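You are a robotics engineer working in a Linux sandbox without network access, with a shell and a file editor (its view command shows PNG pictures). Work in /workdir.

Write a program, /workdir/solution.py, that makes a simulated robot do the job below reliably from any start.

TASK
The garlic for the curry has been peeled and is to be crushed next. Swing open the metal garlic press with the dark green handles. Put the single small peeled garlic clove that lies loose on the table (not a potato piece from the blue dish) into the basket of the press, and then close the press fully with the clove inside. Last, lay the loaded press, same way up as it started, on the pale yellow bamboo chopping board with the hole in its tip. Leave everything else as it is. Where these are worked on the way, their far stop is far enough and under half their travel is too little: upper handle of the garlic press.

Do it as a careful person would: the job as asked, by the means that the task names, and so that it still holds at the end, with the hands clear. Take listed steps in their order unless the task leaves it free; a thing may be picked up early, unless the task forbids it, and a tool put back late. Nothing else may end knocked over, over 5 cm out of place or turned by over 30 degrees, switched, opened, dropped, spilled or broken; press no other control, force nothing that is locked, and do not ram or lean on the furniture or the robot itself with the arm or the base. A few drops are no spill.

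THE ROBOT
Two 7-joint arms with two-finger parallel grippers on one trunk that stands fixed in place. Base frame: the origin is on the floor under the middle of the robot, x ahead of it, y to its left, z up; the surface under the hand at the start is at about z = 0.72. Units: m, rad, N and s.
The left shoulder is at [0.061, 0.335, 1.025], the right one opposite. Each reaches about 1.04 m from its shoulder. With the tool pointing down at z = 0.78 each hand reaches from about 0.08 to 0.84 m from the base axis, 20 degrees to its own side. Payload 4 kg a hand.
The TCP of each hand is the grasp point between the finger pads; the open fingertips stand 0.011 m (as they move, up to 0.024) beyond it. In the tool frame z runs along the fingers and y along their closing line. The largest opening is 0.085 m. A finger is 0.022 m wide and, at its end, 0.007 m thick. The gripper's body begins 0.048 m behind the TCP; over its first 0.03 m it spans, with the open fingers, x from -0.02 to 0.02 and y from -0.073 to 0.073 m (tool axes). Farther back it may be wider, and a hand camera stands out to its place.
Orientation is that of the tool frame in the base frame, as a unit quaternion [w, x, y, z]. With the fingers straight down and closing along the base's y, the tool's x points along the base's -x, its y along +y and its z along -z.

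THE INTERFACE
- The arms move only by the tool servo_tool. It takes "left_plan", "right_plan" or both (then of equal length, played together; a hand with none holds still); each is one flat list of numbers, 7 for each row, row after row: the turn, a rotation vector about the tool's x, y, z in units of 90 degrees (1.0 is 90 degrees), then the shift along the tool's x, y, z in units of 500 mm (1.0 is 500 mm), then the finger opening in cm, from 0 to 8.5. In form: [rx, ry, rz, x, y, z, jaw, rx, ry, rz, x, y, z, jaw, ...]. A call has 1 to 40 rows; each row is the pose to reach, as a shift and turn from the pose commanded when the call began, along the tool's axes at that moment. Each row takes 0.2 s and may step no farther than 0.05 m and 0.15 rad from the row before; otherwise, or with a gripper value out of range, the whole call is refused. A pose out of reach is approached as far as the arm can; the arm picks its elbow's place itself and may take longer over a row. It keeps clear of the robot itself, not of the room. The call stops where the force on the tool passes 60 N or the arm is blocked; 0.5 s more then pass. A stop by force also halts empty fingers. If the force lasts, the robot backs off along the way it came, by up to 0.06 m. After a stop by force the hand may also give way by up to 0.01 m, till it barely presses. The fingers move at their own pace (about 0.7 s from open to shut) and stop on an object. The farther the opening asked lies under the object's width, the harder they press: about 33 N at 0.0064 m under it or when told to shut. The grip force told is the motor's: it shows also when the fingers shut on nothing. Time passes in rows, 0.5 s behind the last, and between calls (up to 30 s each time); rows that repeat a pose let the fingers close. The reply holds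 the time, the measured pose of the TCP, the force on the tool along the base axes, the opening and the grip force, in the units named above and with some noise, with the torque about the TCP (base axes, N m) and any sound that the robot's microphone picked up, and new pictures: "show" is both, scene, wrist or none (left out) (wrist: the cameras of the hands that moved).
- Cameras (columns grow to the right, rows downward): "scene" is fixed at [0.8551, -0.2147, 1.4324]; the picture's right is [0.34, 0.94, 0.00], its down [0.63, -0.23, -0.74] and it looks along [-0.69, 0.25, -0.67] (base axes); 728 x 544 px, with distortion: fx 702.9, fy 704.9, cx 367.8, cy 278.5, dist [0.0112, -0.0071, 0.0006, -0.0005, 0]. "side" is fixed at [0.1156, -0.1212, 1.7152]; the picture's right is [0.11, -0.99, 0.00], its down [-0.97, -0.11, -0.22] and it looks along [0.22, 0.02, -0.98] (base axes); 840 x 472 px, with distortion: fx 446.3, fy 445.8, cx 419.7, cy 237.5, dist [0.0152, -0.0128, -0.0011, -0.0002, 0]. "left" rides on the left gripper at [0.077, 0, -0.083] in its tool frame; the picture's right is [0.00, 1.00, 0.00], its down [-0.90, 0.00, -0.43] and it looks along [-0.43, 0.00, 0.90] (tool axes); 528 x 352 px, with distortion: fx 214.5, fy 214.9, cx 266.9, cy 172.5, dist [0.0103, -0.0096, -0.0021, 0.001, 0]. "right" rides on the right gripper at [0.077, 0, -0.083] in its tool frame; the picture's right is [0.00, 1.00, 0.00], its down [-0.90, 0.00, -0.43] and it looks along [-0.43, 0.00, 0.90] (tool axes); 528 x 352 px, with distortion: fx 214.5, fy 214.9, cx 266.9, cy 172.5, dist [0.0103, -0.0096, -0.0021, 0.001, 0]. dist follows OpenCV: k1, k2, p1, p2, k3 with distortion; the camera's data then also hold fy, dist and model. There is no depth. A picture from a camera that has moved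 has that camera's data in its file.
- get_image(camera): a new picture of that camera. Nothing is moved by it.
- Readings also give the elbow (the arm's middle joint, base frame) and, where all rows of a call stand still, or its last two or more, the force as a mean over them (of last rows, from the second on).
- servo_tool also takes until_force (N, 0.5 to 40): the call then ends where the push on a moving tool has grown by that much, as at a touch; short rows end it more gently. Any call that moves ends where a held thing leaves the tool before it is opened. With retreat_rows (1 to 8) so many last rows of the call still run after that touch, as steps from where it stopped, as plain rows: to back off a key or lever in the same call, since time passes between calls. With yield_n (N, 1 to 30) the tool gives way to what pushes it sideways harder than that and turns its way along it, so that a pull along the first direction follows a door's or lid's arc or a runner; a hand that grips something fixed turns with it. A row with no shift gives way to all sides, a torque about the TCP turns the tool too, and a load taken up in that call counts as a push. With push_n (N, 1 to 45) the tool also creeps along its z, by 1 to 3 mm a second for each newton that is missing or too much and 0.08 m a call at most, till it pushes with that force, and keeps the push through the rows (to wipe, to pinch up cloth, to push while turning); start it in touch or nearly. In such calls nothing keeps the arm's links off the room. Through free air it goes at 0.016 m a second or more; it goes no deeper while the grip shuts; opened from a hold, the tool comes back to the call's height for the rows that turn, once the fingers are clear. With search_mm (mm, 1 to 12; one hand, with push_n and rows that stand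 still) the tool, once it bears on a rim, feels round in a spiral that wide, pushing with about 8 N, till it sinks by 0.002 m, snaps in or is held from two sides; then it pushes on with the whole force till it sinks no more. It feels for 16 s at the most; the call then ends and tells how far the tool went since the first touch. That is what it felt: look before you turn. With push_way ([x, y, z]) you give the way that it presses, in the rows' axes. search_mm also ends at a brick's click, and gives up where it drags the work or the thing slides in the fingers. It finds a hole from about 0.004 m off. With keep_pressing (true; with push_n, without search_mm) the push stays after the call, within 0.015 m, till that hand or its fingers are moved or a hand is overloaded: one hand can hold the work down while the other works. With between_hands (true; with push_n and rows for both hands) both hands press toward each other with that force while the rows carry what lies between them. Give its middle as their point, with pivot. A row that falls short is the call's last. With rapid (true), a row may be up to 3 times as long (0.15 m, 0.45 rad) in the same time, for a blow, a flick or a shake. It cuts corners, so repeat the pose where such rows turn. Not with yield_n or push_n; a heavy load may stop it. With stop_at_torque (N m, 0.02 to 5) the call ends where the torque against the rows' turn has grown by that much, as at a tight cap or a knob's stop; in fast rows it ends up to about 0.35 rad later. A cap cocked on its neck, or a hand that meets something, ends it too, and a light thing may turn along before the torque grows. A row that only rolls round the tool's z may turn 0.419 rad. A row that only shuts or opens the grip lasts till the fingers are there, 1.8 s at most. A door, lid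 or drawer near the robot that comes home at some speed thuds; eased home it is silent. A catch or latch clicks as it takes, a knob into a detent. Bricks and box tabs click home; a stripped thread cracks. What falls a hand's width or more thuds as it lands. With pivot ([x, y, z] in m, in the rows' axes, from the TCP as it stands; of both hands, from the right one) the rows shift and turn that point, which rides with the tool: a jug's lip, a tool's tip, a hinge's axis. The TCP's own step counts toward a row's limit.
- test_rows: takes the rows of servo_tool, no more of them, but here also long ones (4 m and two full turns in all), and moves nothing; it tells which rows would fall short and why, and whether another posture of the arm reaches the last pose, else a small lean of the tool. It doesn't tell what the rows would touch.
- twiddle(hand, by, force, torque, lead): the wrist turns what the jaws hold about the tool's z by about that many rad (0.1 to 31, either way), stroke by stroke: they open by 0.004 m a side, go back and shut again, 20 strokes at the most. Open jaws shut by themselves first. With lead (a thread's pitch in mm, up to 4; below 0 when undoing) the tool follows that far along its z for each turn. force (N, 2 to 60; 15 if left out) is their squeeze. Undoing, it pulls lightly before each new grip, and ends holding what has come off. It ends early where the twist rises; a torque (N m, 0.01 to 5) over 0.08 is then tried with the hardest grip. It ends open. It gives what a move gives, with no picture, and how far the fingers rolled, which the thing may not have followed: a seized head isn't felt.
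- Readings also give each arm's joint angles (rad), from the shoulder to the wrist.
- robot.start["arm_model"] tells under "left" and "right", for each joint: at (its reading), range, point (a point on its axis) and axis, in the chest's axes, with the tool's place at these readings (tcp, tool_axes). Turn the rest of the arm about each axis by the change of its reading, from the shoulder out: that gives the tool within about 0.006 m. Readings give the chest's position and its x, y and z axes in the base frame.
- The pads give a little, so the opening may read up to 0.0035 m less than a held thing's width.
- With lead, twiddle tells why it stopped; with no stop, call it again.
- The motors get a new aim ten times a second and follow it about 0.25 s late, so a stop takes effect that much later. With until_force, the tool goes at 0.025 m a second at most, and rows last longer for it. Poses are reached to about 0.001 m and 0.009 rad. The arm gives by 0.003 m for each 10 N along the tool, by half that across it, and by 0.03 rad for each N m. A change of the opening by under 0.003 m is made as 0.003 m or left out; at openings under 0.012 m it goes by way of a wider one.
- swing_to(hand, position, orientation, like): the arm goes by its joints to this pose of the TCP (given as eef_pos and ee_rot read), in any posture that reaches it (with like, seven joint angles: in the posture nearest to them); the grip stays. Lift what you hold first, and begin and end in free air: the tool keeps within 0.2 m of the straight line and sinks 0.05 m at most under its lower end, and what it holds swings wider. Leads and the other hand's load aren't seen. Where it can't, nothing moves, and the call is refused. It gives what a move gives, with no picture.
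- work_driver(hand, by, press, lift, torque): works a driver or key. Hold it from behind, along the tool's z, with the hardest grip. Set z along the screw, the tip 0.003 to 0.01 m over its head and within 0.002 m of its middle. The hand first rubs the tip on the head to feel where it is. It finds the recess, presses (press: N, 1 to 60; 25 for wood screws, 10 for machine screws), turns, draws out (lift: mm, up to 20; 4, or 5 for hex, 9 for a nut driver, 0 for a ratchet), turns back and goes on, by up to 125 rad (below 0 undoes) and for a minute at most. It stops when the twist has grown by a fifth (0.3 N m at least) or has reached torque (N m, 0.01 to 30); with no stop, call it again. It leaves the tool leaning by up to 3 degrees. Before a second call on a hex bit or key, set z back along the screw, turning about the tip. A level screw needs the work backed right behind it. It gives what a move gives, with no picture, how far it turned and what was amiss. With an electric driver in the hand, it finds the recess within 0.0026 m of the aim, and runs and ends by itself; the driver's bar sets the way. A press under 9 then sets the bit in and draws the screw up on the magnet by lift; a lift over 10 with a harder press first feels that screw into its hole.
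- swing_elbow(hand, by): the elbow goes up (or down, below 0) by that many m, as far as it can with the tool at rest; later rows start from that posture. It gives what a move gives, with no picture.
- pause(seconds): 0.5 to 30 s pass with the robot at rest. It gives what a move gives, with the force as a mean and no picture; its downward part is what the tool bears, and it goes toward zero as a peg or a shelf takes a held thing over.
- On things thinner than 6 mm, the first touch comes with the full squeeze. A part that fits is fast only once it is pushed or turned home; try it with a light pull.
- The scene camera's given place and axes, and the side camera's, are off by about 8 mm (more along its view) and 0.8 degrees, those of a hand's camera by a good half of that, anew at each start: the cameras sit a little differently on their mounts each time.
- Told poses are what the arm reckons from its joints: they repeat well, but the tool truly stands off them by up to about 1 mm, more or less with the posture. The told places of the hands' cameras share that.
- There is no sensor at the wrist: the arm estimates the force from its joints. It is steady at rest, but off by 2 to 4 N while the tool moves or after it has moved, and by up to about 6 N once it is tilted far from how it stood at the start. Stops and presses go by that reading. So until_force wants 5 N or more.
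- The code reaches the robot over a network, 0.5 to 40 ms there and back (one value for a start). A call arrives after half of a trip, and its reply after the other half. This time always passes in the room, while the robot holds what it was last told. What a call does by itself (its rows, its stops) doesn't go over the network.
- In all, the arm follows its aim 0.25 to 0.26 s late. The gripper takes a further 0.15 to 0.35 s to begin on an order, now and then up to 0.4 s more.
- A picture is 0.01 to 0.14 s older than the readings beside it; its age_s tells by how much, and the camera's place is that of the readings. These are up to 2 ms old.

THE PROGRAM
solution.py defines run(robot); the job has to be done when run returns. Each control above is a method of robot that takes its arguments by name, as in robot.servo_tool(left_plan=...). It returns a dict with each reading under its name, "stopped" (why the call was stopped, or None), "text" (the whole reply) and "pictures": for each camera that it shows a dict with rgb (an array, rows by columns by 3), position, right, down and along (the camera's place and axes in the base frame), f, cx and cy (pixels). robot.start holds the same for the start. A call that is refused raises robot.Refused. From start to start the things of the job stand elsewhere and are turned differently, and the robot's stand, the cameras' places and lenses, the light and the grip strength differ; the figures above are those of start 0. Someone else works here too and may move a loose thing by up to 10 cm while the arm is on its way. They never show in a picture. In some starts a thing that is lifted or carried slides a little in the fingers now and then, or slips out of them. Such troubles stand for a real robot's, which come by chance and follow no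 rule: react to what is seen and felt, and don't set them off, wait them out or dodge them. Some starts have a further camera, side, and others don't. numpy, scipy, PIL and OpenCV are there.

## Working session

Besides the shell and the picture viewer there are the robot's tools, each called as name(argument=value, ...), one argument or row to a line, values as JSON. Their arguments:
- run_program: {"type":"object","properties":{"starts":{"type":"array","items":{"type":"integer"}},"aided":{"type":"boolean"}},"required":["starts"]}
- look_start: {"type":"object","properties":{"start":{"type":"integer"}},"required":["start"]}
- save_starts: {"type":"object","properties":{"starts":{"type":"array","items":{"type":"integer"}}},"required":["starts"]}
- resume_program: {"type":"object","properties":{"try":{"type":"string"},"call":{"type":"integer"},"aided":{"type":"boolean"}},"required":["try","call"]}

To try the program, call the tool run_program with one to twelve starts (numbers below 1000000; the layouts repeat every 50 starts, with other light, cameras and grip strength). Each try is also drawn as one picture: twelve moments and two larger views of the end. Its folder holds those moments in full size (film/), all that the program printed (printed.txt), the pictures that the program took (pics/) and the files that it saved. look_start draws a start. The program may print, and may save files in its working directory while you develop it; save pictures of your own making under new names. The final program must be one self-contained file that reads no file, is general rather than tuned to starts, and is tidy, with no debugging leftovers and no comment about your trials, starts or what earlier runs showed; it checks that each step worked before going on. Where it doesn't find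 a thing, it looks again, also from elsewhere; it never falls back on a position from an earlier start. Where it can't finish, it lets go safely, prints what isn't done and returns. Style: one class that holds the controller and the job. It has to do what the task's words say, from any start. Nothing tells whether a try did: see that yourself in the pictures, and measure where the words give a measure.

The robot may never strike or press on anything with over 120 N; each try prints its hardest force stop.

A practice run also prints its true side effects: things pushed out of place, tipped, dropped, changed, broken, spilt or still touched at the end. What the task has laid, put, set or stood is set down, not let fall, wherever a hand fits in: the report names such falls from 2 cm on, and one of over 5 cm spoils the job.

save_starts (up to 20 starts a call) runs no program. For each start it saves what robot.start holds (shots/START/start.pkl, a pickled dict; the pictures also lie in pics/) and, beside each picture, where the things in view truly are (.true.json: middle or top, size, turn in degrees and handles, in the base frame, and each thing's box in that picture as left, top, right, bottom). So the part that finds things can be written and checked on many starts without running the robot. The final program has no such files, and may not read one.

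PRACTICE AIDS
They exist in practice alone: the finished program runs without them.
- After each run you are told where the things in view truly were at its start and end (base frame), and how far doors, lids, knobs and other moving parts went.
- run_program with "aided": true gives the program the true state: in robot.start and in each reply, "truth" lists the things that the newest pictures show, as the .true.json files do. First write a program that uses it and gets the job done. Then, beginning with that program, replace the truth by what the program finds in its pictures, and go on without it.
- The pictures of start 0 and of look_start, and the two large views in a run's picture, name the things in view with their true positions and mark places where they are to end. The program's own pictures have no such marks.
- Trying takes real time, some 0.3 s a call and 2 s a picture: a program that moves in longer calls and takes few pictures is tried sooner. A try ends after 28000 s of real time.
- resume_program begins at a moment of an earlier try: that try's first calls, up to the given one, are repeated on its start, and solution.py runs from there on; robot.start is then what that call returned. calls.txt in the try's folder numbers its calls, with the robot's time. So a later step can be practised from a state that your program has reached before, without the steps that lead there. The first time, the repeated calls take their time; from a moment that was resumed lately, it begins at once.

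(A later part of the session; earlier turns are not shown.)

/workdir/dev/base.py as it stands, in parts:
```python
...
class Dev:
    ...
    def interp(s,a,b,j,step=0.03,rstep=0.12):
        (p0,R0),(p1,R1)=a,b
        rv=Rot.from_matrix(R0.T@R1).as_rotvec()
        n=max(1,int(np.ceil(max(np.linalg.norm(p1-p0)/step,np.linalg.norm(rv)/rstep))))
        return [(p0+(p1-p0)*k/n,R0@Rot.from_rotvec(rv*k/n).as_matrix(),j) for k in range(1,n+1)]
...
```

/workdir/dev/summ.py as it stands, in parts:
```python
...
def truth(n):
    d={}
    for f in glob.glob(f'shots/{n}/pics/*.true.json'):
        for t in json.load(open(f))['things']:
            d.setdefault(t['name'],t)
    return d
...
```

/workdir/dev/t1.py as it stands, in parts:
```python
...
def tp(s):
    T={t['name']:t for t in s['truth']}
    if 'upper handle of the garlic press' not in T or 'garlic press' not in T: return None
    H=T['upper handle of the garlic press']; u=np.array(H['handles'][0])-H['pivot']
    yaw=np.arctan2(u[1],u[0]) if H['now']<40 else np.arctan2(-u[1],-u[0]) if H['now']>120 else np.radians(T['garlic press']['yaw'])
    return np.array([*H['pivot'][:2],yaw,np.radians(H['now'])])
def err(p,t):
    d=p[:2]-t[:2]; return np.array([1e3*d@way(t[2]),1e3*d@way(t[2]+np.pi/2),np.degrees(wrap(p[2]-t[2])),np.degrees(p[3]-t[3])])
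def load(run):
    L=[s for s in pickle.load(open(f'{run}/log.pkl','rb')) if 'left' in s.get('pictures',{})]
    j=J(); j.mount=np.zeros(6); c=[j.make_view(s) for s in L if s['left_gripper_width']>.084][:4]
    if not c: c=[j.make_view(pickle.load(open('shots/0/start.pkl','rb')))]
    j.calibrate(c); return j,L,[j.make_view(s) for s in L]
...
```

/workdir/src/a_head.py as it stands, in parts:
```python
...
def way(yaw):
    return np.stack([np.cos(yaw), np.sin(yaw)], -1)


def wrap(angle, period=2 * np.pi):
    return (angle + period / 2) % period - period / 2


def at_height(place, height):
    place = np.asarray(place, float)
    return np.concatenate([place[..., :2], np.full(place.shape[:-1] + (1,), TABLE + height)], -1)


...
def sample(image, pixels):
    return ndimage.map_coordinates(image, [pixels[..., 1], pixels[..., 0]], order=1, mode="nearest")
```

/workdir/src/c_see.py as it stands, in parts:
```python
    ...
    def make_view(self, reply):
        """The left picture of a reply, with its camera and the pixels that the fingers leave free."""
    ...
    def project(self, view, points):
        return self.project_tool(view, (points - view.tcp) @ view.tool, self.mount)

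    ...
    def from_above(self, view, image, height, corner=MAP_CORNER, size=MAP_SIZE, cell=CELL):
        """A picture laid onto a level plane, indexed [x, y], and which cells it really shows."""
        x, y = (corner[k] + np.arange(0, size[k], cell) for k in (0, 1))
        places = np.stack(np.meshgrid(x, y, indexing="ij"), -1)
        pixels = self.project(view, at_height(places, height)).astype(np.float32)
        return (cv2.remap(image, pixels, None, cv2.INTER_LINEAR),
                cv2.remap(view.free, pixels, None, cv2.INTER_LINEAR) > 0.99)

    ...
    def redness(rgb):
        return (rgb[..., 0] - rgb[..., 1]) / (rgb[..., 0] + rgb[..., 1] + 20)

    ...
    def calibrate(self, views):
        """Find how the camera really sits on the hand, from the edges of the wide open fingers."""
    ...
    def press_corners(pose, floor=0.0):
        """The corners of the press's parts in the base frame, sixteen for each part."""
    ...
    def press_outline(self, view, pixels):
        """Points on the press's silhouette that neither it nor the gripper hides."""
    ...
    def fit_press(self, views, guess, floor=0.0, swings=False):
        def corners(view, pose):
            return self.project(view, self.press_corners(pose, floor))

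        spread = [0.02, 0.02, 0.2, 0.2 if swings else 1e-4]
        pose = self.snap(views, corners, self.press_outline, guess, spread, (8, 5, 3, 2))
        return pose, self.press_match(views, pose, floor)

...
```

View /tmp/t.png

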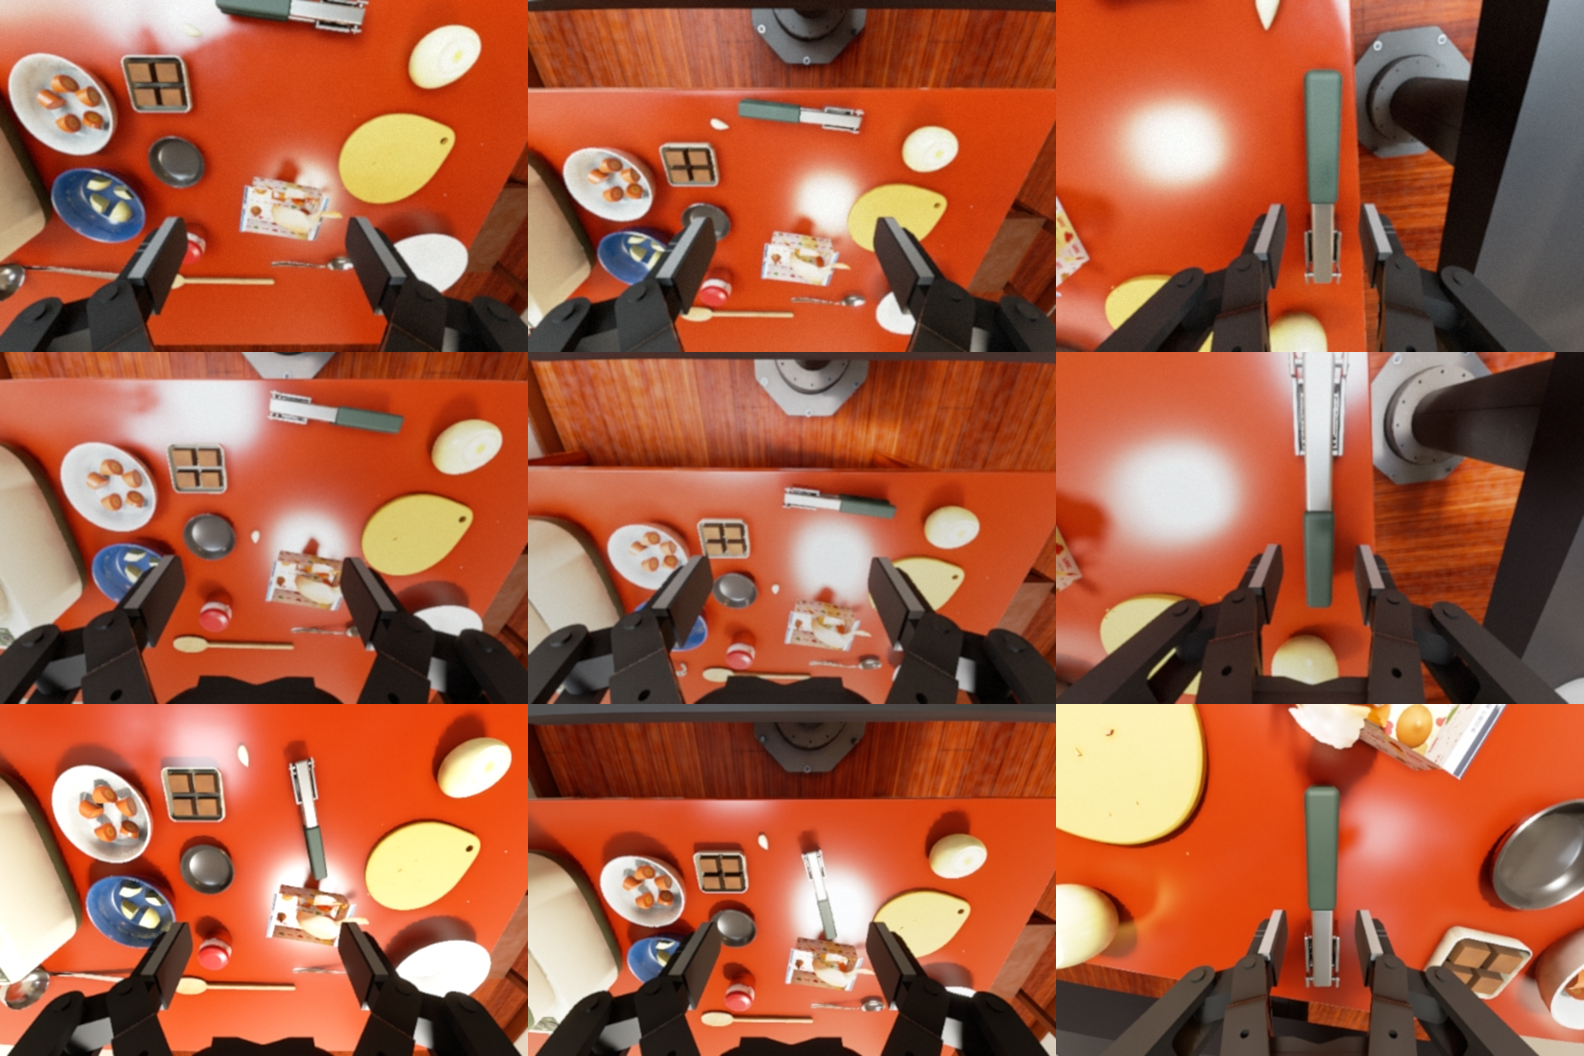

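```bash
cd /workdir; cat dev/summ.py | head -30; cat > dev/t2.py <<'E'
from t1 import *
np.set_printoptions(precision=2,suppress=True,linewidth=200)
import json
def shot(n):
    s=pickle.load(open(f'shots/{n}/start.pkl','rb'))
    T={}
    for f in glob.glob(f'shots/{n}/pics/*.true.json'):
        d=json.load(open(f)); d=d['things'] if isinstance(d,dict) else d
        for t in d: T.setdefault(t['name'],{}).update(t)
    s['truth']=list(T.values()); return s
def sets():
    for run in sorted(glob.glob('runs/020*')):
        j,L,V=load(run); yield run[-7:],j,L,V
    for n in range(40):
        s=shot(n); j=J(); j.mount=np.zeros(6); v=j.make_view(s); j.calibrate([v]); yield 'shot%d'%n,j,[s],[v]
if __name__=='__main__':
  out=[]
  for name,j,L,V in sets():
    for i,(s,v) in enumerate(zip(L,V)):
        t=tp(s)
        if t is None: continue
        row=[]
        for us,z in ((np.linspace(.1,.17,12),.038),(np.linspace(.01,.08,12),.034)):
            px=j.project(v,at_height(t[:2]+us[:,None]*way(t[2]),z)); ok=sample(v.free,px)>.99
            c=np.stack([sample(v.rgb[...,k],px) for k in range(3)],1)[ok]
            row.append(np.median(c,0) if ok.sum()>5 else np.full(3,np.nan))
        r=j.redness(v.rgb); tab=np.median(v.rgb[(r>.25)&(v.rgb[...,0]>150)],0)
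        out.append(np.r_[row[0],row[1],tab])
  o=np.array(out); o=o[~np.isnan(o).any(1)]; print(len(o))
  P=[0,5,25,50,75,95,100]
  for k,nm in enumerate(('sleeve','bar','table')):
    c=o[:,3*k:3*k+3]
    print(nm,'red',np.percentile(J.redness(c),P),'R/tabR',np.percentile(c[:,0]/o[:,6],P),'\n   green',np.percentile((2*c[:,1]-c[:,0]-c[:,2])/c.sum(1),P))
  print(np.percentile(o[:,3]/o[:,0],P),np.percentile(J.redness(o[:,3:6])-J.redness(o[:,:3]),P))
E
cd /workdir; PYTHONPATH=dev python3 dev/t2.py
```

```text
import pickle,json,glob,os,sys
import numpy as np
def truth(n):
    d={}
    for f in glob.glob(f'shots/{n}/pics/*.true.json'):
        for t in json.load(open(f))['things']:
            d.setdefault(t['name'],t)
    return d
if __name__=='__main__':
  for n in sorted(int(x) for x in os.listdir('shots')):
    s=pickle.load(open(f'shots/{n}/start.pkl','rb'))
    d=truth(n)
    g=lambda k,*a:[d[k].get(x) for x in a] if k in d else None
    print(n,list(s['pictures']),s['left_eef_pos'],s['right_eef_pos'],s['chest position'])
    print('   P',g('garlic press','centre','yaw','size'),'B',g('basket of the garlic press','top','size'),'H',g('upper handle of the garlic press','shut_open'))
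    print('   C',g('peeled garlic clove','centre','yaw','size','tilt'),'Bd',g('bamboo chopping board','top','yaw','size'))Traceback (most recent call last):
  File "/workdir/dev/t2.py", line 1, in <module>
    from t1 import *
  File "/workdir/dev/t1.py", line 2, in <module>
    exec(open('src/a_head.py').read()+'class J:\n'+open('src/c_see.py').read())
    ~~~~^^^^^^^^^^^^^^^^^^^^^^^^^^^^^^^^^^^^^^^^^^^^^^^^^^^^^^^^^^^^^^^^^^^^^^^
  File "<string>", line 10, in <module>
ModuleNotFoundError: No module named 'cv2'
```

```bash
cd /workdir; python3 dev/t2.py
```

```text
66
sleeve red [-0.1  -0.1  -0.08 -0.07 -0.05 -0.04 -0.01] R/tabR [0.39 0.45 0.49 0.57 0.62 0.7  0.81] 
   green [0.04 0.05 0.06 0.07 0.08 0.1  0.12]
bar red [-0.02 -0.01 -0.    0.    0.01  0.03  0.04] R/tabR [0.65 0.71 0.99 1.08 1.15 1.18 1.27] 
   green [-0.02 -0.01 -0.    0.    0.01  0.01  0.01]
table red [0.36 0.38 0.4  0.43 0.45 0.48 0.5 ] R/tabR [1. 1. 1. 1. 1. 1. 1.] 
   green [-0.37 -0.33 -0.29 -0.27 -0.25 -0.21 -0.2 ]
[1.23 1.42 1.67 1.85 2.04 2.35 2.72] [0.01 0.04 0.06 0.07 0.08 0.11 0.14]
```

```bash
cd /workdir; cat > dev/t3.py <<'E'
from t1 import *
def crop(j,v,p,f=4,half=(60,60),u=.04,z=.02):
    c=j.project(v,at_height(p[:2]+u*way(p[2]),z)); x0,y0=int(c[0]-half[0]),int(c[1]-half[1])
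    rgb=cv2.copyMakeBorder(v.picture['rgb'],200,200,200,200,0)[y0+200:y0+200+2*half[1],x0+200:x0+200+2*half[0]]
    im=cv2.resize(rgb,None,fx=f,fy=f,interpolation=cv2.INTER_CUBIC)
    px=j.project(v,j.press_corners(p)); a,b,t,n=j.press_outline(v,px); P=px[a]*(1-t)+px[b]*t
    for q in P: cv2.circle(im,tuple(np.round((q-[x0,y0]+.5)*f-.5).astype(int)),1,(0,255,255),-1)
    return im
if __name__=='__main__':
    j,L,V=load('runs/010_start0')
    for i,(s,v) in enumerate(zip(L,V)):
        t=tp(s)
        if t is None: continue
        p,m=j.fit_press([v],t,swings=t[3]>.1)
        print(i,np.round(v.tcp*1e3),round(v.jaw*1e3),round(np.degrees(t[3])),err(p,t),round(m,2))
E
python3 dev/t3.py
```

```text
0 [344. -55. 849.] 42 0 [-1.8  2.3 -1.4 -0. ] 0.51
1 [344. -55. 810.] 42 0 [-1.3 -2.4  0.8  0. ] 0.64
2 [344. -55. 810.] 42 0 [-1.3 -2.2  0.7  0. ] 0.62
3 [343. -55. 747.] 42 0 [ 1.4 -2.6  1.5  0. ] 0.45
4 [344. -55. 747.] 23 0 [ 1.1 -2.8  1.4 -0. ] 0.45
5 [353. -11. 777.] 23 0 [ 0.6  0.4 -2.4 -0. ] 0.3
6 [354. -11. 828.] 42 0 [-0.7 -0.  -0.6  0. ] 0.62
7 [353. -11. 828.] 42 0 [-0.9  0.1 -0.8  0. ] 0.64
8 [330. -78. 790.] 42 0 [-3.3 -3.3  0.9  0. ] 0.7
9 [341. -49. 762.] 42 0 [-3.9 -2.2  0.7  0. ] 0.51
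10 [355. -10. 853.] 23 41 [-2.1 -7.   3.6 -1.8] 0.46
11 [387.  76. 891.] 23 81 [-2.2 -1.3  1.3 -0.2] 0.44
12 [420. 166. 862.] 23 123 [ 1.6 -2.3 -1.4  1.9] 0.39
13 [436. 211. 874.] 42 125 [ 8.2 -3.9 -1.8  2.4] 0.67
14 [434. 205. 990.] 42 125 [-6.8 -3.7 -0.4 -0.7] 0.56
15 [ 233. -169.  979.] 35 125 [-1.8  1.7  0.4 -2.9] 0.62
16 [ 233. -169.  804.] 35 125 [-3.8 -0.4  0.5  0. ] 0.73
17 [ 233. -169.  777.] 35 125 [-3.8  0.5  0.   0. ] 0.68
18 [ 233. -168.  746.] 35 125 [-2.9  1.5 -0.5  0. ] 0.59
19 [ 233. -169.  747.] 14 125 [-2.7  0.8 -0.2  0. ] 0.67
20 [ 233. -169.  807.] 14 125 [-3.5 -0.8  0.6  0. ] 0.77
21 [354. -18. 812.] 14 125 [-0.3  3.2 -1.1 -5.6] 0.7
22 [381.  58. 792.] 14 125 [ 0.7 -0.7  0.5 -0. ] 0.52
23 [381.  58. 772.] 14 125 [ 0.6 -0.3  0.2  0. ] 0.6
24 [381.  58. 772.] 22 125 [ 1.5 -0.2  0.7  2.3] 0.47
25 [370.  30. 812.] 22 125 [ 2.   0.3  0.7 -2.1] 0.57
26 [353. -18. 852.] 42 125 [  1.    0.6   0.8 -12.4] 0.52
27 [353. -17. 992.] 42 125 [ 2.7  2.   1.  -0.3] 0.71
28 [435. 206. 990.] 42 125 [-6.2 -3.  -0.2 -0.7] 0.58
29 [439. 217. 870.] 42 125 [ 8.9 -3.2 -1.3  2.3] 0.65
30 [370.  29. 879.] 23 59 [-3.9 -1.1 -0.1 -1.6] 0.45
31 [345. -42. 800.] 23 22 [-0.5 -3.8  1.7  1.4] 0.54
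32 [344. -48. 785.] 23 15 [-0.5 -3.6  1.3  1.6] 0.54
33 [344. -50. 779.] 23 12 [-2.6 -3.3  1.3  1.1] 0.63
34 [344. -51. 778.] 23 12 [-2.5 -3.8  1.7  2.1] 0.71
35 [329. -80. 798.] 42 0 [-3.3 -4.1  1.   0. ] 0.71
36 [359. -18. 806.] 42 0 [-0.9  0.1 -0.6  0. ] 0.6
37 [475. 193. 757.] 23 0 [-0.5  0.2  0.7 -0. ] 0.43
38 [475. 200. 861.] 42 0 [ 0.1  0.2 -0.8  0. ] 0.51
```

```bash
cd /workdir; cat > /tmp/a.py <<'E'
import sys; sys.path.insert(0,'dev')
from t3 import *
j,L,V=load('runs/010_start0'); print(j.mount*1e3)
ims=[crop(j,V[i],tp(L[i]),4,(50,75),u) for i,u in ((1,.05),(8,.06),(25,.04),(27,.04))]
j,L,V=load('runs/020_start11')
ims+=[crop(j,V[i],tp(L[i]),4,(50,75),u) for i,u in ((4,.05),(5,.06))]
j,L,V=load('runs/020_start8')
ims+=[crop(j,V[i],tp(L[i]),4,(50,75),u) for i,u in ((4,.05),(5,.06))]
cv2.imwrite('/tmp/t.png',np.vstack([np.hstack(ims[:4]),np.hstack(ims[4:])])[...,::-1])
E
python3 /tmp/a.py
```

```text
[ 5.4 -2.  -6.   0.   0.8  2.3]
```

View /tmp/t.png

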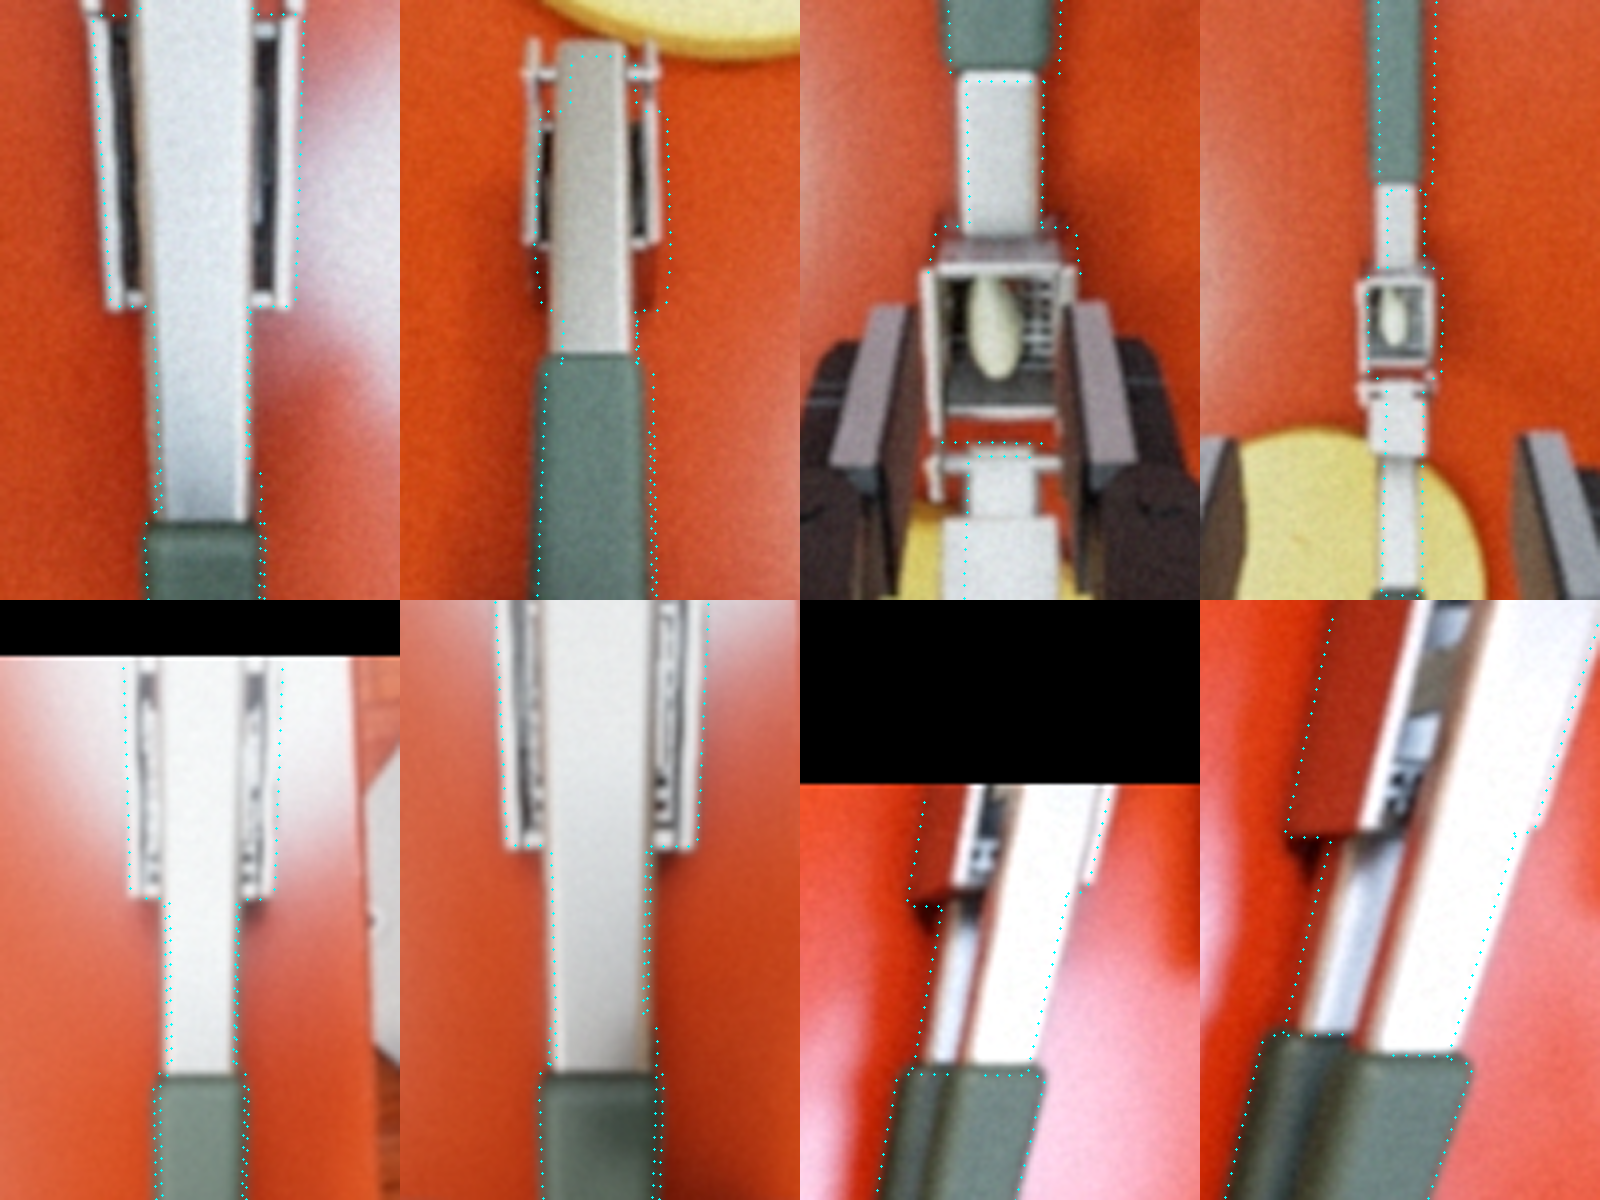

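```bash
cd /workdir; cat > /tmp/a.py <<'E'
import sys; sys.path.insert(0,'dev')
from t2 import *
acc=[];ims=[]
A=np.radians(np.arange(0,360,10)); rr=np.arange(.05,.14,.00025)
for name,j,L,V in sets():
    for i,(s,v) in enumerate(zip(L,V)):
        B=[t for t in s['truth'] if t['name']=='bamboo chopping board' and 'top' in t]
        if not B or i>3: continue
        c=np.array(B[0]['top'][:2])
        if name=='shot0': print(B)
        P=at_height(c+rr[None,:,None]*way(A+np.radians(116))[:,None],.01); px=j.project(v,P)
        ok=(sample(v.free,px)>.99).all(1)
        g=ndimage.gaussian_filter1d(sample(v.rgb[...,1],px),3,axis=1,order=1)
        r=rr[g.argmin(1)]; r[~ok]=np.nan; acc.append(r)
        if i in(0,2) and len(ims)<8:
            im,sh=j.from_above(v,v.picture['rgb'],.01,c-.15,np.array([.3,.3]),.001); ims.append(im[:300,:300])
acc=np.array(acc); print(np.round(np.nanmedian(acc,0)*1e3,1)); print(np.round(np.nanmedian(abs(acc-np.nanmedian(acc,0)),0)*1e3,1))
cv2.imwrite('/tmp/t.png',np.vstack([np.hstack(ims[:4]),np.hstack(ims[4:])])[...,::-1])
E
python3 /tmp/a.py
```

```text
[{'name': 'bamboo chopping board', 'top': [0.478, 0.189, 0.73], 'size': [0.124, 0.124], 'yaw': 90.0}]
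[109.  110.  103.   97.   93.9  92.8  92.4  93.1  94.   94.5  94.5  94.5  94.3  93.   91.1  89.3  86.5  84.   82.   80.5  79.1  78.3  77.5  77.5  77.8 137.8 126.5 123.9 129.5 127.8  79.8  81.4  84.
  87.6  92.5 100.8]
[ 1.   1.3  1.5  1.4  1.4  1.3  1.4  1.3  1.5  1.3  1.3  1.3  1.   0.8  0.9  0.8  1.   1.3  1.3  1.6  1.6  2.3  2.8  3.5  5.5  1.   6.1  4.4  5.3 11.   2.8  1.9  1.8  1.4  1.5  1.3]
```

View /tmp/t.png

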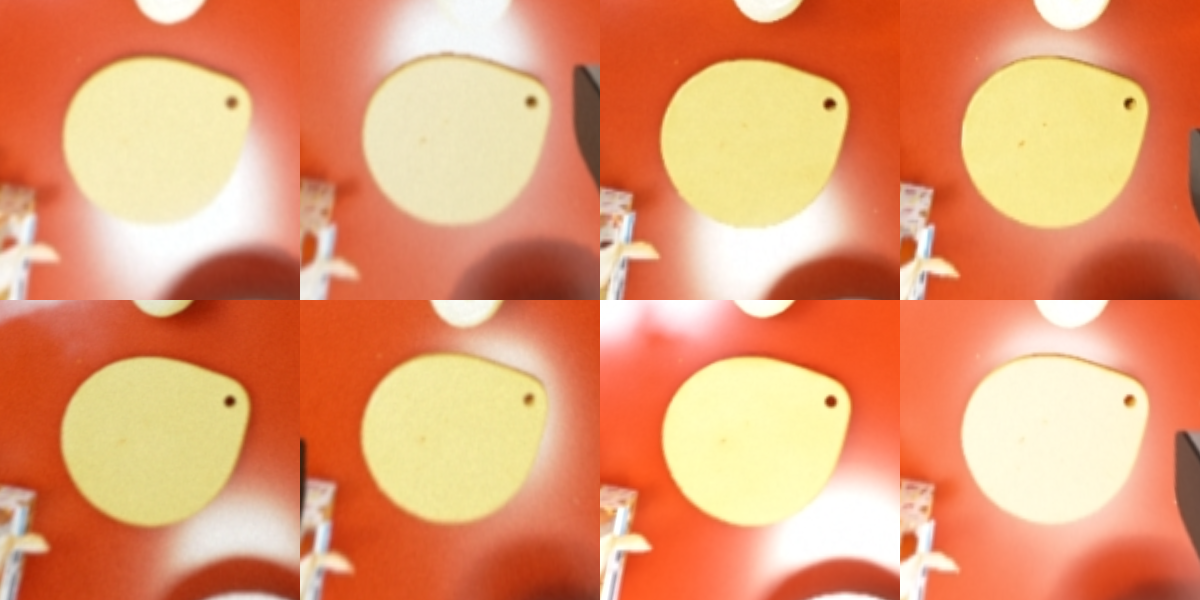

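```bash
cd /workdir; cat > /tmp/a.py <<'E'
import sys; sys.path.insert(0,'dev')
import numpy as np
from scipy.optimize import least_squares
from summ import truth
r=np.array("109.  110.  103.   97.   93.9  92.8  92.4  93.1  94.   94.5  94.5  94.5  94.3  93.   91.1  89.3  86.5  84.   82.   80.5  79.1  78.3  77.5  77.5  77.8 nan nan nan nan nan  79.8  81.4  84. 87.6  92.5 100.8".split(),float)
A=np.radians(np.arange(0,360,10)+116); ok=~np.isnan(r); P=(r[:,None]*np.c_[np.cos(A),np.sin(A)])[ok]
D=np.radians(np.arange(0,360,1)); N=np.c_[np.cos(D),np.sin(D)]
def res(p):
    x,y,a,R,d,t=p; h=np.maximum(R,d*np.cos(D-a)+t)
    return ((P-[x,y])@N.T-h).max(1)
s=least_squares(res,[-8,-3,2.02,86,90,19]); print(s.x,np.degrees(s.x[2]),np.round(s.fun,1))
print({(truth(n)['bamboo chopping board'].get('top',[0,0,0])[2],truth(n)['garlic press']['centre'][2],truth(n).get('peeled garlic clove',{}).get('centre',[0,0,0])[2]) for n in range(40) if 'bamboo chopping board' in truth(n)})
print({tuple(truth(n).get('peeled garlic clove',{}).get('size',[])) for n in range(40)})
E
python3 /tmp/a.py; sed -n 1,60p dev/e10.py | tail -32; tail -12 runs/016_start0/printed.txt | cut -c1-260
```

```text
[-8.79901116 -1.84928497  1.99038533 85.93222931 69.78732825 37.84512402] 114.04067892016636 [-0.3  0.7  0.1  0.1 -0.1 -1.1 -2.1 -1.8 -0.9 -0.1  0.4  1.3  2.1  2.1
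  1.6  1.3  0.1 -0.8 -1.3 -1.4 -1.5 -1.1 -1.  -0.3  0.5  0.5  1.   2.2
  2.   0.4 -1.6]
{(0.73, 0.738, 0.725)}
{(0.027, 0.015, 0.011)}
def rep(d,tag):
    T=d.truth(); P=T['garlic press']; H=T['upper handle of the garlic press']; C=T.get('peeled garlic clove',{})
    L=d.last; c=np.array(C.get('centre',[0,0,0]))-H['pivot']; a=np.radians(P['yaw'])
    print(tag,L['t'],'ang',H['now'],'tilt',P['tilt'],'clove u,v,z',np.round([1e3*(c[0]*np.cos(a)+c[1]*np.sin(a)),1e3*(-c[0]*np.sin(a)+c[1]*np.cos(a)),1e3*c[2]+30],0),C.get('tilt'),C.get('foot_top_z'),'F',L['left_ft_force'],[l for l in L['text'].split('\n') if not l.startswith(('left_','right_','chest','t:','left joints'))] or '')
def run(robot):
    d=Dev(robot); h='left'; d.verbose=False; d.jaw[h]=1.2
    piv,u,v,yaw,th=press_truth(d); p0,R0=d.pose(h)
    def hand(t,back=0):
        M=Rax(v,th-np.radians(t)); return piv+M@(p0-piv-R0[:,2]*back),M@R0
    rep(d,'begin')
    d.grip(h,4.2); rep(d,'rel')
    for i in range(3): d.last=robot.pause(seconds=.5); rep(d,'wait')
    d.go(h,p0-R0[:,2]*.05); rep(d,'back')
    for i in range(1): d.last=robot.pause(seconds=6); rep(d,'wait')
    d.save()
begin 91.9 ang 29.7 tilt 0 clove u,v,z [28.  3. 12.] 61 [0.723, 0.742] F [-1.1, 2.0, 6.9] 
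rel 94.0 ang 31.7 tilt 0 clove u,v,z [28.  3. 13.] 62 [0.724, 0.742] F [-0.5, 1.9, 0.5] 
wait 95.0 ang 31.7 tilt 0 clove u,v,z [28.  3. 13.] 62 [0.724, 0.742] F [-0.5, 1.8, 0.3] 
wait 96.0 ang 31.7 tilt 0 clove u,v,z [28.  3. 13.] 62 [0.724, 0.742] F [-0.6, 1.8, 0.4] 
wait 97.0 ang 31.7 tilt 0 clove u,v,z [28.  3. 13.] 62 [0.724, 0.742] F [-0.6, 1.8, 0.5] 
back 97.9 ang 31.7 tilt 0 clove u,v,z [28.  3. 13.] 62 [0.724, 0.742] F [-3.2, 2.2, -0.3] 
wait 104.4 ang 31.7 tilt 0 clove u,v,z [28.  3. 13.] 62 [0.724, 0.742] F [-3.2, 2.1, -0.4] 
```

```bash
cd /workdir; cat > /tmp/a.py <<'E'
import sys; sys.path.insert(0,'dev')
from t2 import *
acc=[];holes=[]
a0=np.radians(116); A=np.radians(np.arange(0,360,10)); 
r0=np.interp(abs(wrap(A)),np.radians([0,10,20,30,50,180]),[.108,.104,.097,.092,.086,.086])
rr=r0[:,None]+np.arange(-.010,.010,.0002)
for name,j,L,V in sets():
    for i,(s,v) in enumerate(zip(L,V)):
        B=[t for t in s['truth'] if t['name']=='bamboo chopping board' and 'top' in t]
        if not B: continue
        c=np.array(B[0]['top'][:2])+[-.009,-.002]
        P=at_height(c+rr[...,None]*way(A+a0)[:,None],.01); px=j.project(v,P)
        ok=(sample(v.free,px)>.99).all(1)
        g=ndimage.gaussian_filter1d(sample(2*v.rgb[...,1]-v.rgb[...,2],px),3,axis=1,order=1)
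        k=g.argmin(1); r=rr[np.arange(36),k]; r[~ok|(g.min(1)>-2.5)]=np.nan; acc.append(r)
        im,sh=j.from_above(v,v.rgb[...,1],.01,c+.0926*way(a0)-.01,np.array([.02,.02]),.0005)
        if sh.all():
            w=np.clip(np.median(im)-im-25,0,None); h=np.array(ndimage.center_of_mass(w))*.0005+.0926*way(a0)-.01; holes.append([h@way(a0),h@way(a0+np.pi/2)])
acc=np.array(acc); print(np.round(np.nanmedian(acc,0)*1e3,1).tolist()); print(np.round(np.nanmedian(abs(acc-np.nanmedian(acc,0)),0)*1e3,1)); print((~np.isnan(acc)).sum(0)); print(np.nanmedian(holes,0)*1e3)
E
python3 /tmp/a.py
```

```text
[108.4, 103.6, 94.6, 88.6, 85.6, 83.8, 83.4, 84.2, 84.6, 85.4, 86.2, 87.4, 88.2, 88.0, 88.1, 87.4, 87.2, 86.3, 85.3, 84.9, 85.0, 84.7, 84.8, 85.0, 85.0, 85.2, 85.6, 85.6, 85.6, 86.0, 86.8, 88.0, 89.5, 92.4, 97.2, 104.6]
[1.1 1.7 1.6 1.6 1.6 1.6 1.6 1.7 1.8 1.8 1.6 1.4 1.4 1.2 1.1 1.2 1.4 1.3 1.5 1.5 1.4 1.6 1.8 1.8 1.8 1.9 1.7 2.4 2.  2.  1.6 1.  1.1 1.  1.2 1.2]
[66 70 72 73 75 77 78 78 76 75 75 77 75 73 68 68 69 68 60 56 51 42 35 33 22 20 16 16 16 23 29 39 46 52 57 65]
[90.52 -0.61]
```

```bash
cd /workdir; tail -32 dev/e12.py; for r in 018 019; do echo $r; head -c 3500 runs/${r}_start0/printed.txt; done
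```

```text
def run(robot):
    d=Dev(robot); d.verbose=False; h='left'
    d.go('right',[0.33,-0.52,1.12])
    Y=np.radians(250)
    d.play(h,[(np.array([.447,.104,1.05])+(np.array([.35,0,.9])-[.447,.104,1.05])*k/32,down(Y*k/32),4.2) for k in range(1,33)])
    print(d.last['left_joint angles'],d.last['left_elbow'])
    first=True
    for el in (0,1):
      if el:
        d.last=robot.swing_elbow(hand=h,by=.15); d.cmd[h]=d.pose(h); print(d.last['left_joint angles'],d.last['left_elbow'],d.last['stopped'],d.last['t'])
      for cx,cy in ((.27,-.06),(.27,.04),(.33,-.07),(.33,.04),(.40,-.07),(.40,.04),(.47,-.07),(.47,.04),(.52,-.05),(.52,.04)):
        out=[]
        for yd in (230,240,250,260,270,280):
            yaw=np.radians(yd); u=np.array([np.cos(yaw),np.sin(yaw),0]); v=np.cross(Z,u); piv=np.array([cx,cy,.75])-u*.086
            def hand(th,back=0):
                R=Rax(v,np.radians(50))@down(yaw); p=u*.14+Z*0.003-R[:,2]*(0.015+back)
                M=Rax(v,-np.radians(th)); return piv+M@p,M@R,4.2
            P=[(piv+u*.14+Z*.1,down(yaw),4.2),hand(0,.04),hand(0)]+[hand(t) for t in range(15,126,22)]+[hand(125,.05),hand(125)]+[hand(t) for t in (100,75,50,25,0)]
            r=robot.test_rows(left_plan=d.rows(h,P))
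            if first: print({k:v for k,v in r.items() if k!='truth'}); first=False
            t=r['text']; import re
            out.append('%d:%s'%(yd,'ok' if 'short' not in t or 'no row' in t.lower() else re.sub(r'[a-z ]{12,}','.',t)[:60]))
        print(cx,cy,out)
018
019
[1.15, 0.487, 0.436, 1.768, -0.248, 0.941, -1.833] [0.1469, 0.15, 1.3951]
{'stopped': None, 'text': 'left hand would fall short: row 2, 3, 4, 16 (row 2: the arm would meet the other arm; short by 0.025 m and 0.279 rad; no clear posture reaches the last pose from here; it does with the tool turned by [-0.105, -0.122, -0.209] rad about the base axes)', 'left hand would fall short': 'row 2, 3, 4, 16 (row 2: the arm would meet the other arm; short by 0.025 m and 0.279 rad; no clear posture reaches the last pose from here; it does with the tool turned by [-0.105, -0.122, -0.209] rad about the base axes)', 'pictures': {}}
0.27 -0.06 ['230:.: row 2, 3, 4, 16 (row 2:.; short by 0.025 m and 0.279 rad;', '240:.: row 2, 3, 4, 16 (row 2:.; short by 0.028 m and 0.332 rad;', '250:.: row 2, 3, 4, 16 (row 2:.; short by 0.02 m and 0.227 rad;.', '260:.: row 2 (row 2: joint 6.(1.); short by 0.005 m and 0.052 ra', '270:.: row 2, 3, 8, 9, 10, 11, 12, 16 (row 2: joint 6.(1.); shor', '280:.: row 2, 3, 8, 9, 10, 11, 12, 13, 16 (row 2: joint 6.(1.); ']
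0.27 0.04 ['230:ok', '240:ok', '250:ok', '260:ok', '270:.: row 8 (row 8: joint 4.(1.); short by 0.029 m and 0.192 ra', '280:.: row 7, 8, 9, 10, 11, 12, 13 (row 7: joint 4.(1.); short b']
0.33 -0.07 ["230:.: row 2, 3, 4, 16 (row 2:.'s body; short by 0.022 m and 0.2", '240:.: row 2 (row 2:.; short by 0.009 m and 0.105 rad;.)', '250:ok', '260:.: row 2, 3 (row 2: joint 6.(1.); short by 0.011 m and 0.122', '270:.: row 2, 3, 16 (row 2: joint 6.(1.); short by 0.018 m and 0', '280:.: row 2, 3, 4, 8, 9, 10, 11, 12, 16 (row 2: joint 6.(1.); s']
0.33 0.04 ['230:ok', '240:ok', '250:ok', '260:ok', '270:ok', '280:.: row 8, 9, 10, 11, 12 (row 8: joint 4.(1.); short by 0.027']
0.4 -0.07 ['230:ok', '240:ok', '250:.: row 2 (row 2: joint 6.(1.); short by 0.006 m and 0.07 rad', '260:.: row 2, 3, 16 (row 2: joint 6.(1.); short by 0.018 m and 0', '270:.: row 2, 3, 4, 16 (row 2: joint 6.(1.); short by 0.026 m an', '280:.: row 2, 3, 4, 16 (row 2: joint 6.(1.); short by 0.031 m an']
0.4 0.04 ['230:ok', '240:ok', '250:ok', '260:ok', '270:ok', '280:.: row 2 (row 2: joint 6.(1.); short by 0.005 m and 0.052 ra']
0.47 -0.07 ['230:.: row 10 (row 10: joint 6.(1.); short by 0.043 m and 0.0 ra', '240:ok', '250:.: row 2, 3, 16 (row 2: joint 4, 6.(1.); short by 0.017 m an', '260:.: row 2, 3, 4, 16 (row 2: joint 4.(1.); short by 0.029 m an', '270:.: row 2, 3, 4, 16 (row 2: joint 4.(1.); short by 0.037 m an', '280:.: row 2, 3, 4, 5, 16 (row 2: joint 4.(1.); short by 0.043 m']
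0.47 0.04 ['230:.: row 9, 10, 11 (row 9: joint 6.(1.); short by 0.007 m and ', '240:ok', '250:ok', '260:ok', '270:.: row 2 (row 2: joint 6.(1.); short by 0.006 m and 0.07 rad', '280:.: row 2, 3, 16 (row 2: joint 6.(1.); short by 0.016 m and 0']
0.52 -0.05 ['230:.: row 9, 10, 11, 12 (row 9: joint 6.(1.); short by 0.036 m ', '240:ok', '250:.: row 2, 3, 16 (row 2: joint 4.(1.); short by 0.019 m and 0', '260:.: row 2, 3, 4, 16 (row 2: joint 4.(1.); short by 0.033 m an', '270:.: row 2, 3, 4, 5, 16 (row 2:.; short by 0.043 m and 0.489 r', '280:.: row 2, 3, 4, 5, 15, 16 (row 2: joint 4.(1.); short by 0.0']
0.52 0.04 ['230:.: row 9, 10, 11, 12 (row 9: joint 6.(1.); short by 0.042 m ', '240:.: row 10 (row 10: joint 6.(1.); short by 0.035 m and 0.0 ra', '250:ok', '260:ok', '270:.: row 2, 3, 16 (row 2: joint 6.(1.); short by 0.016 m and 0', '280:.: row 2, 3, 4, 16 (row 2: joint 6.(1.); short by 0.026 m an']
[0.904, 0.466, 0.082, 1.759, -0.047, 0.916, -2.023] [0.1819, 0.1841, 1.3998] None 1
```

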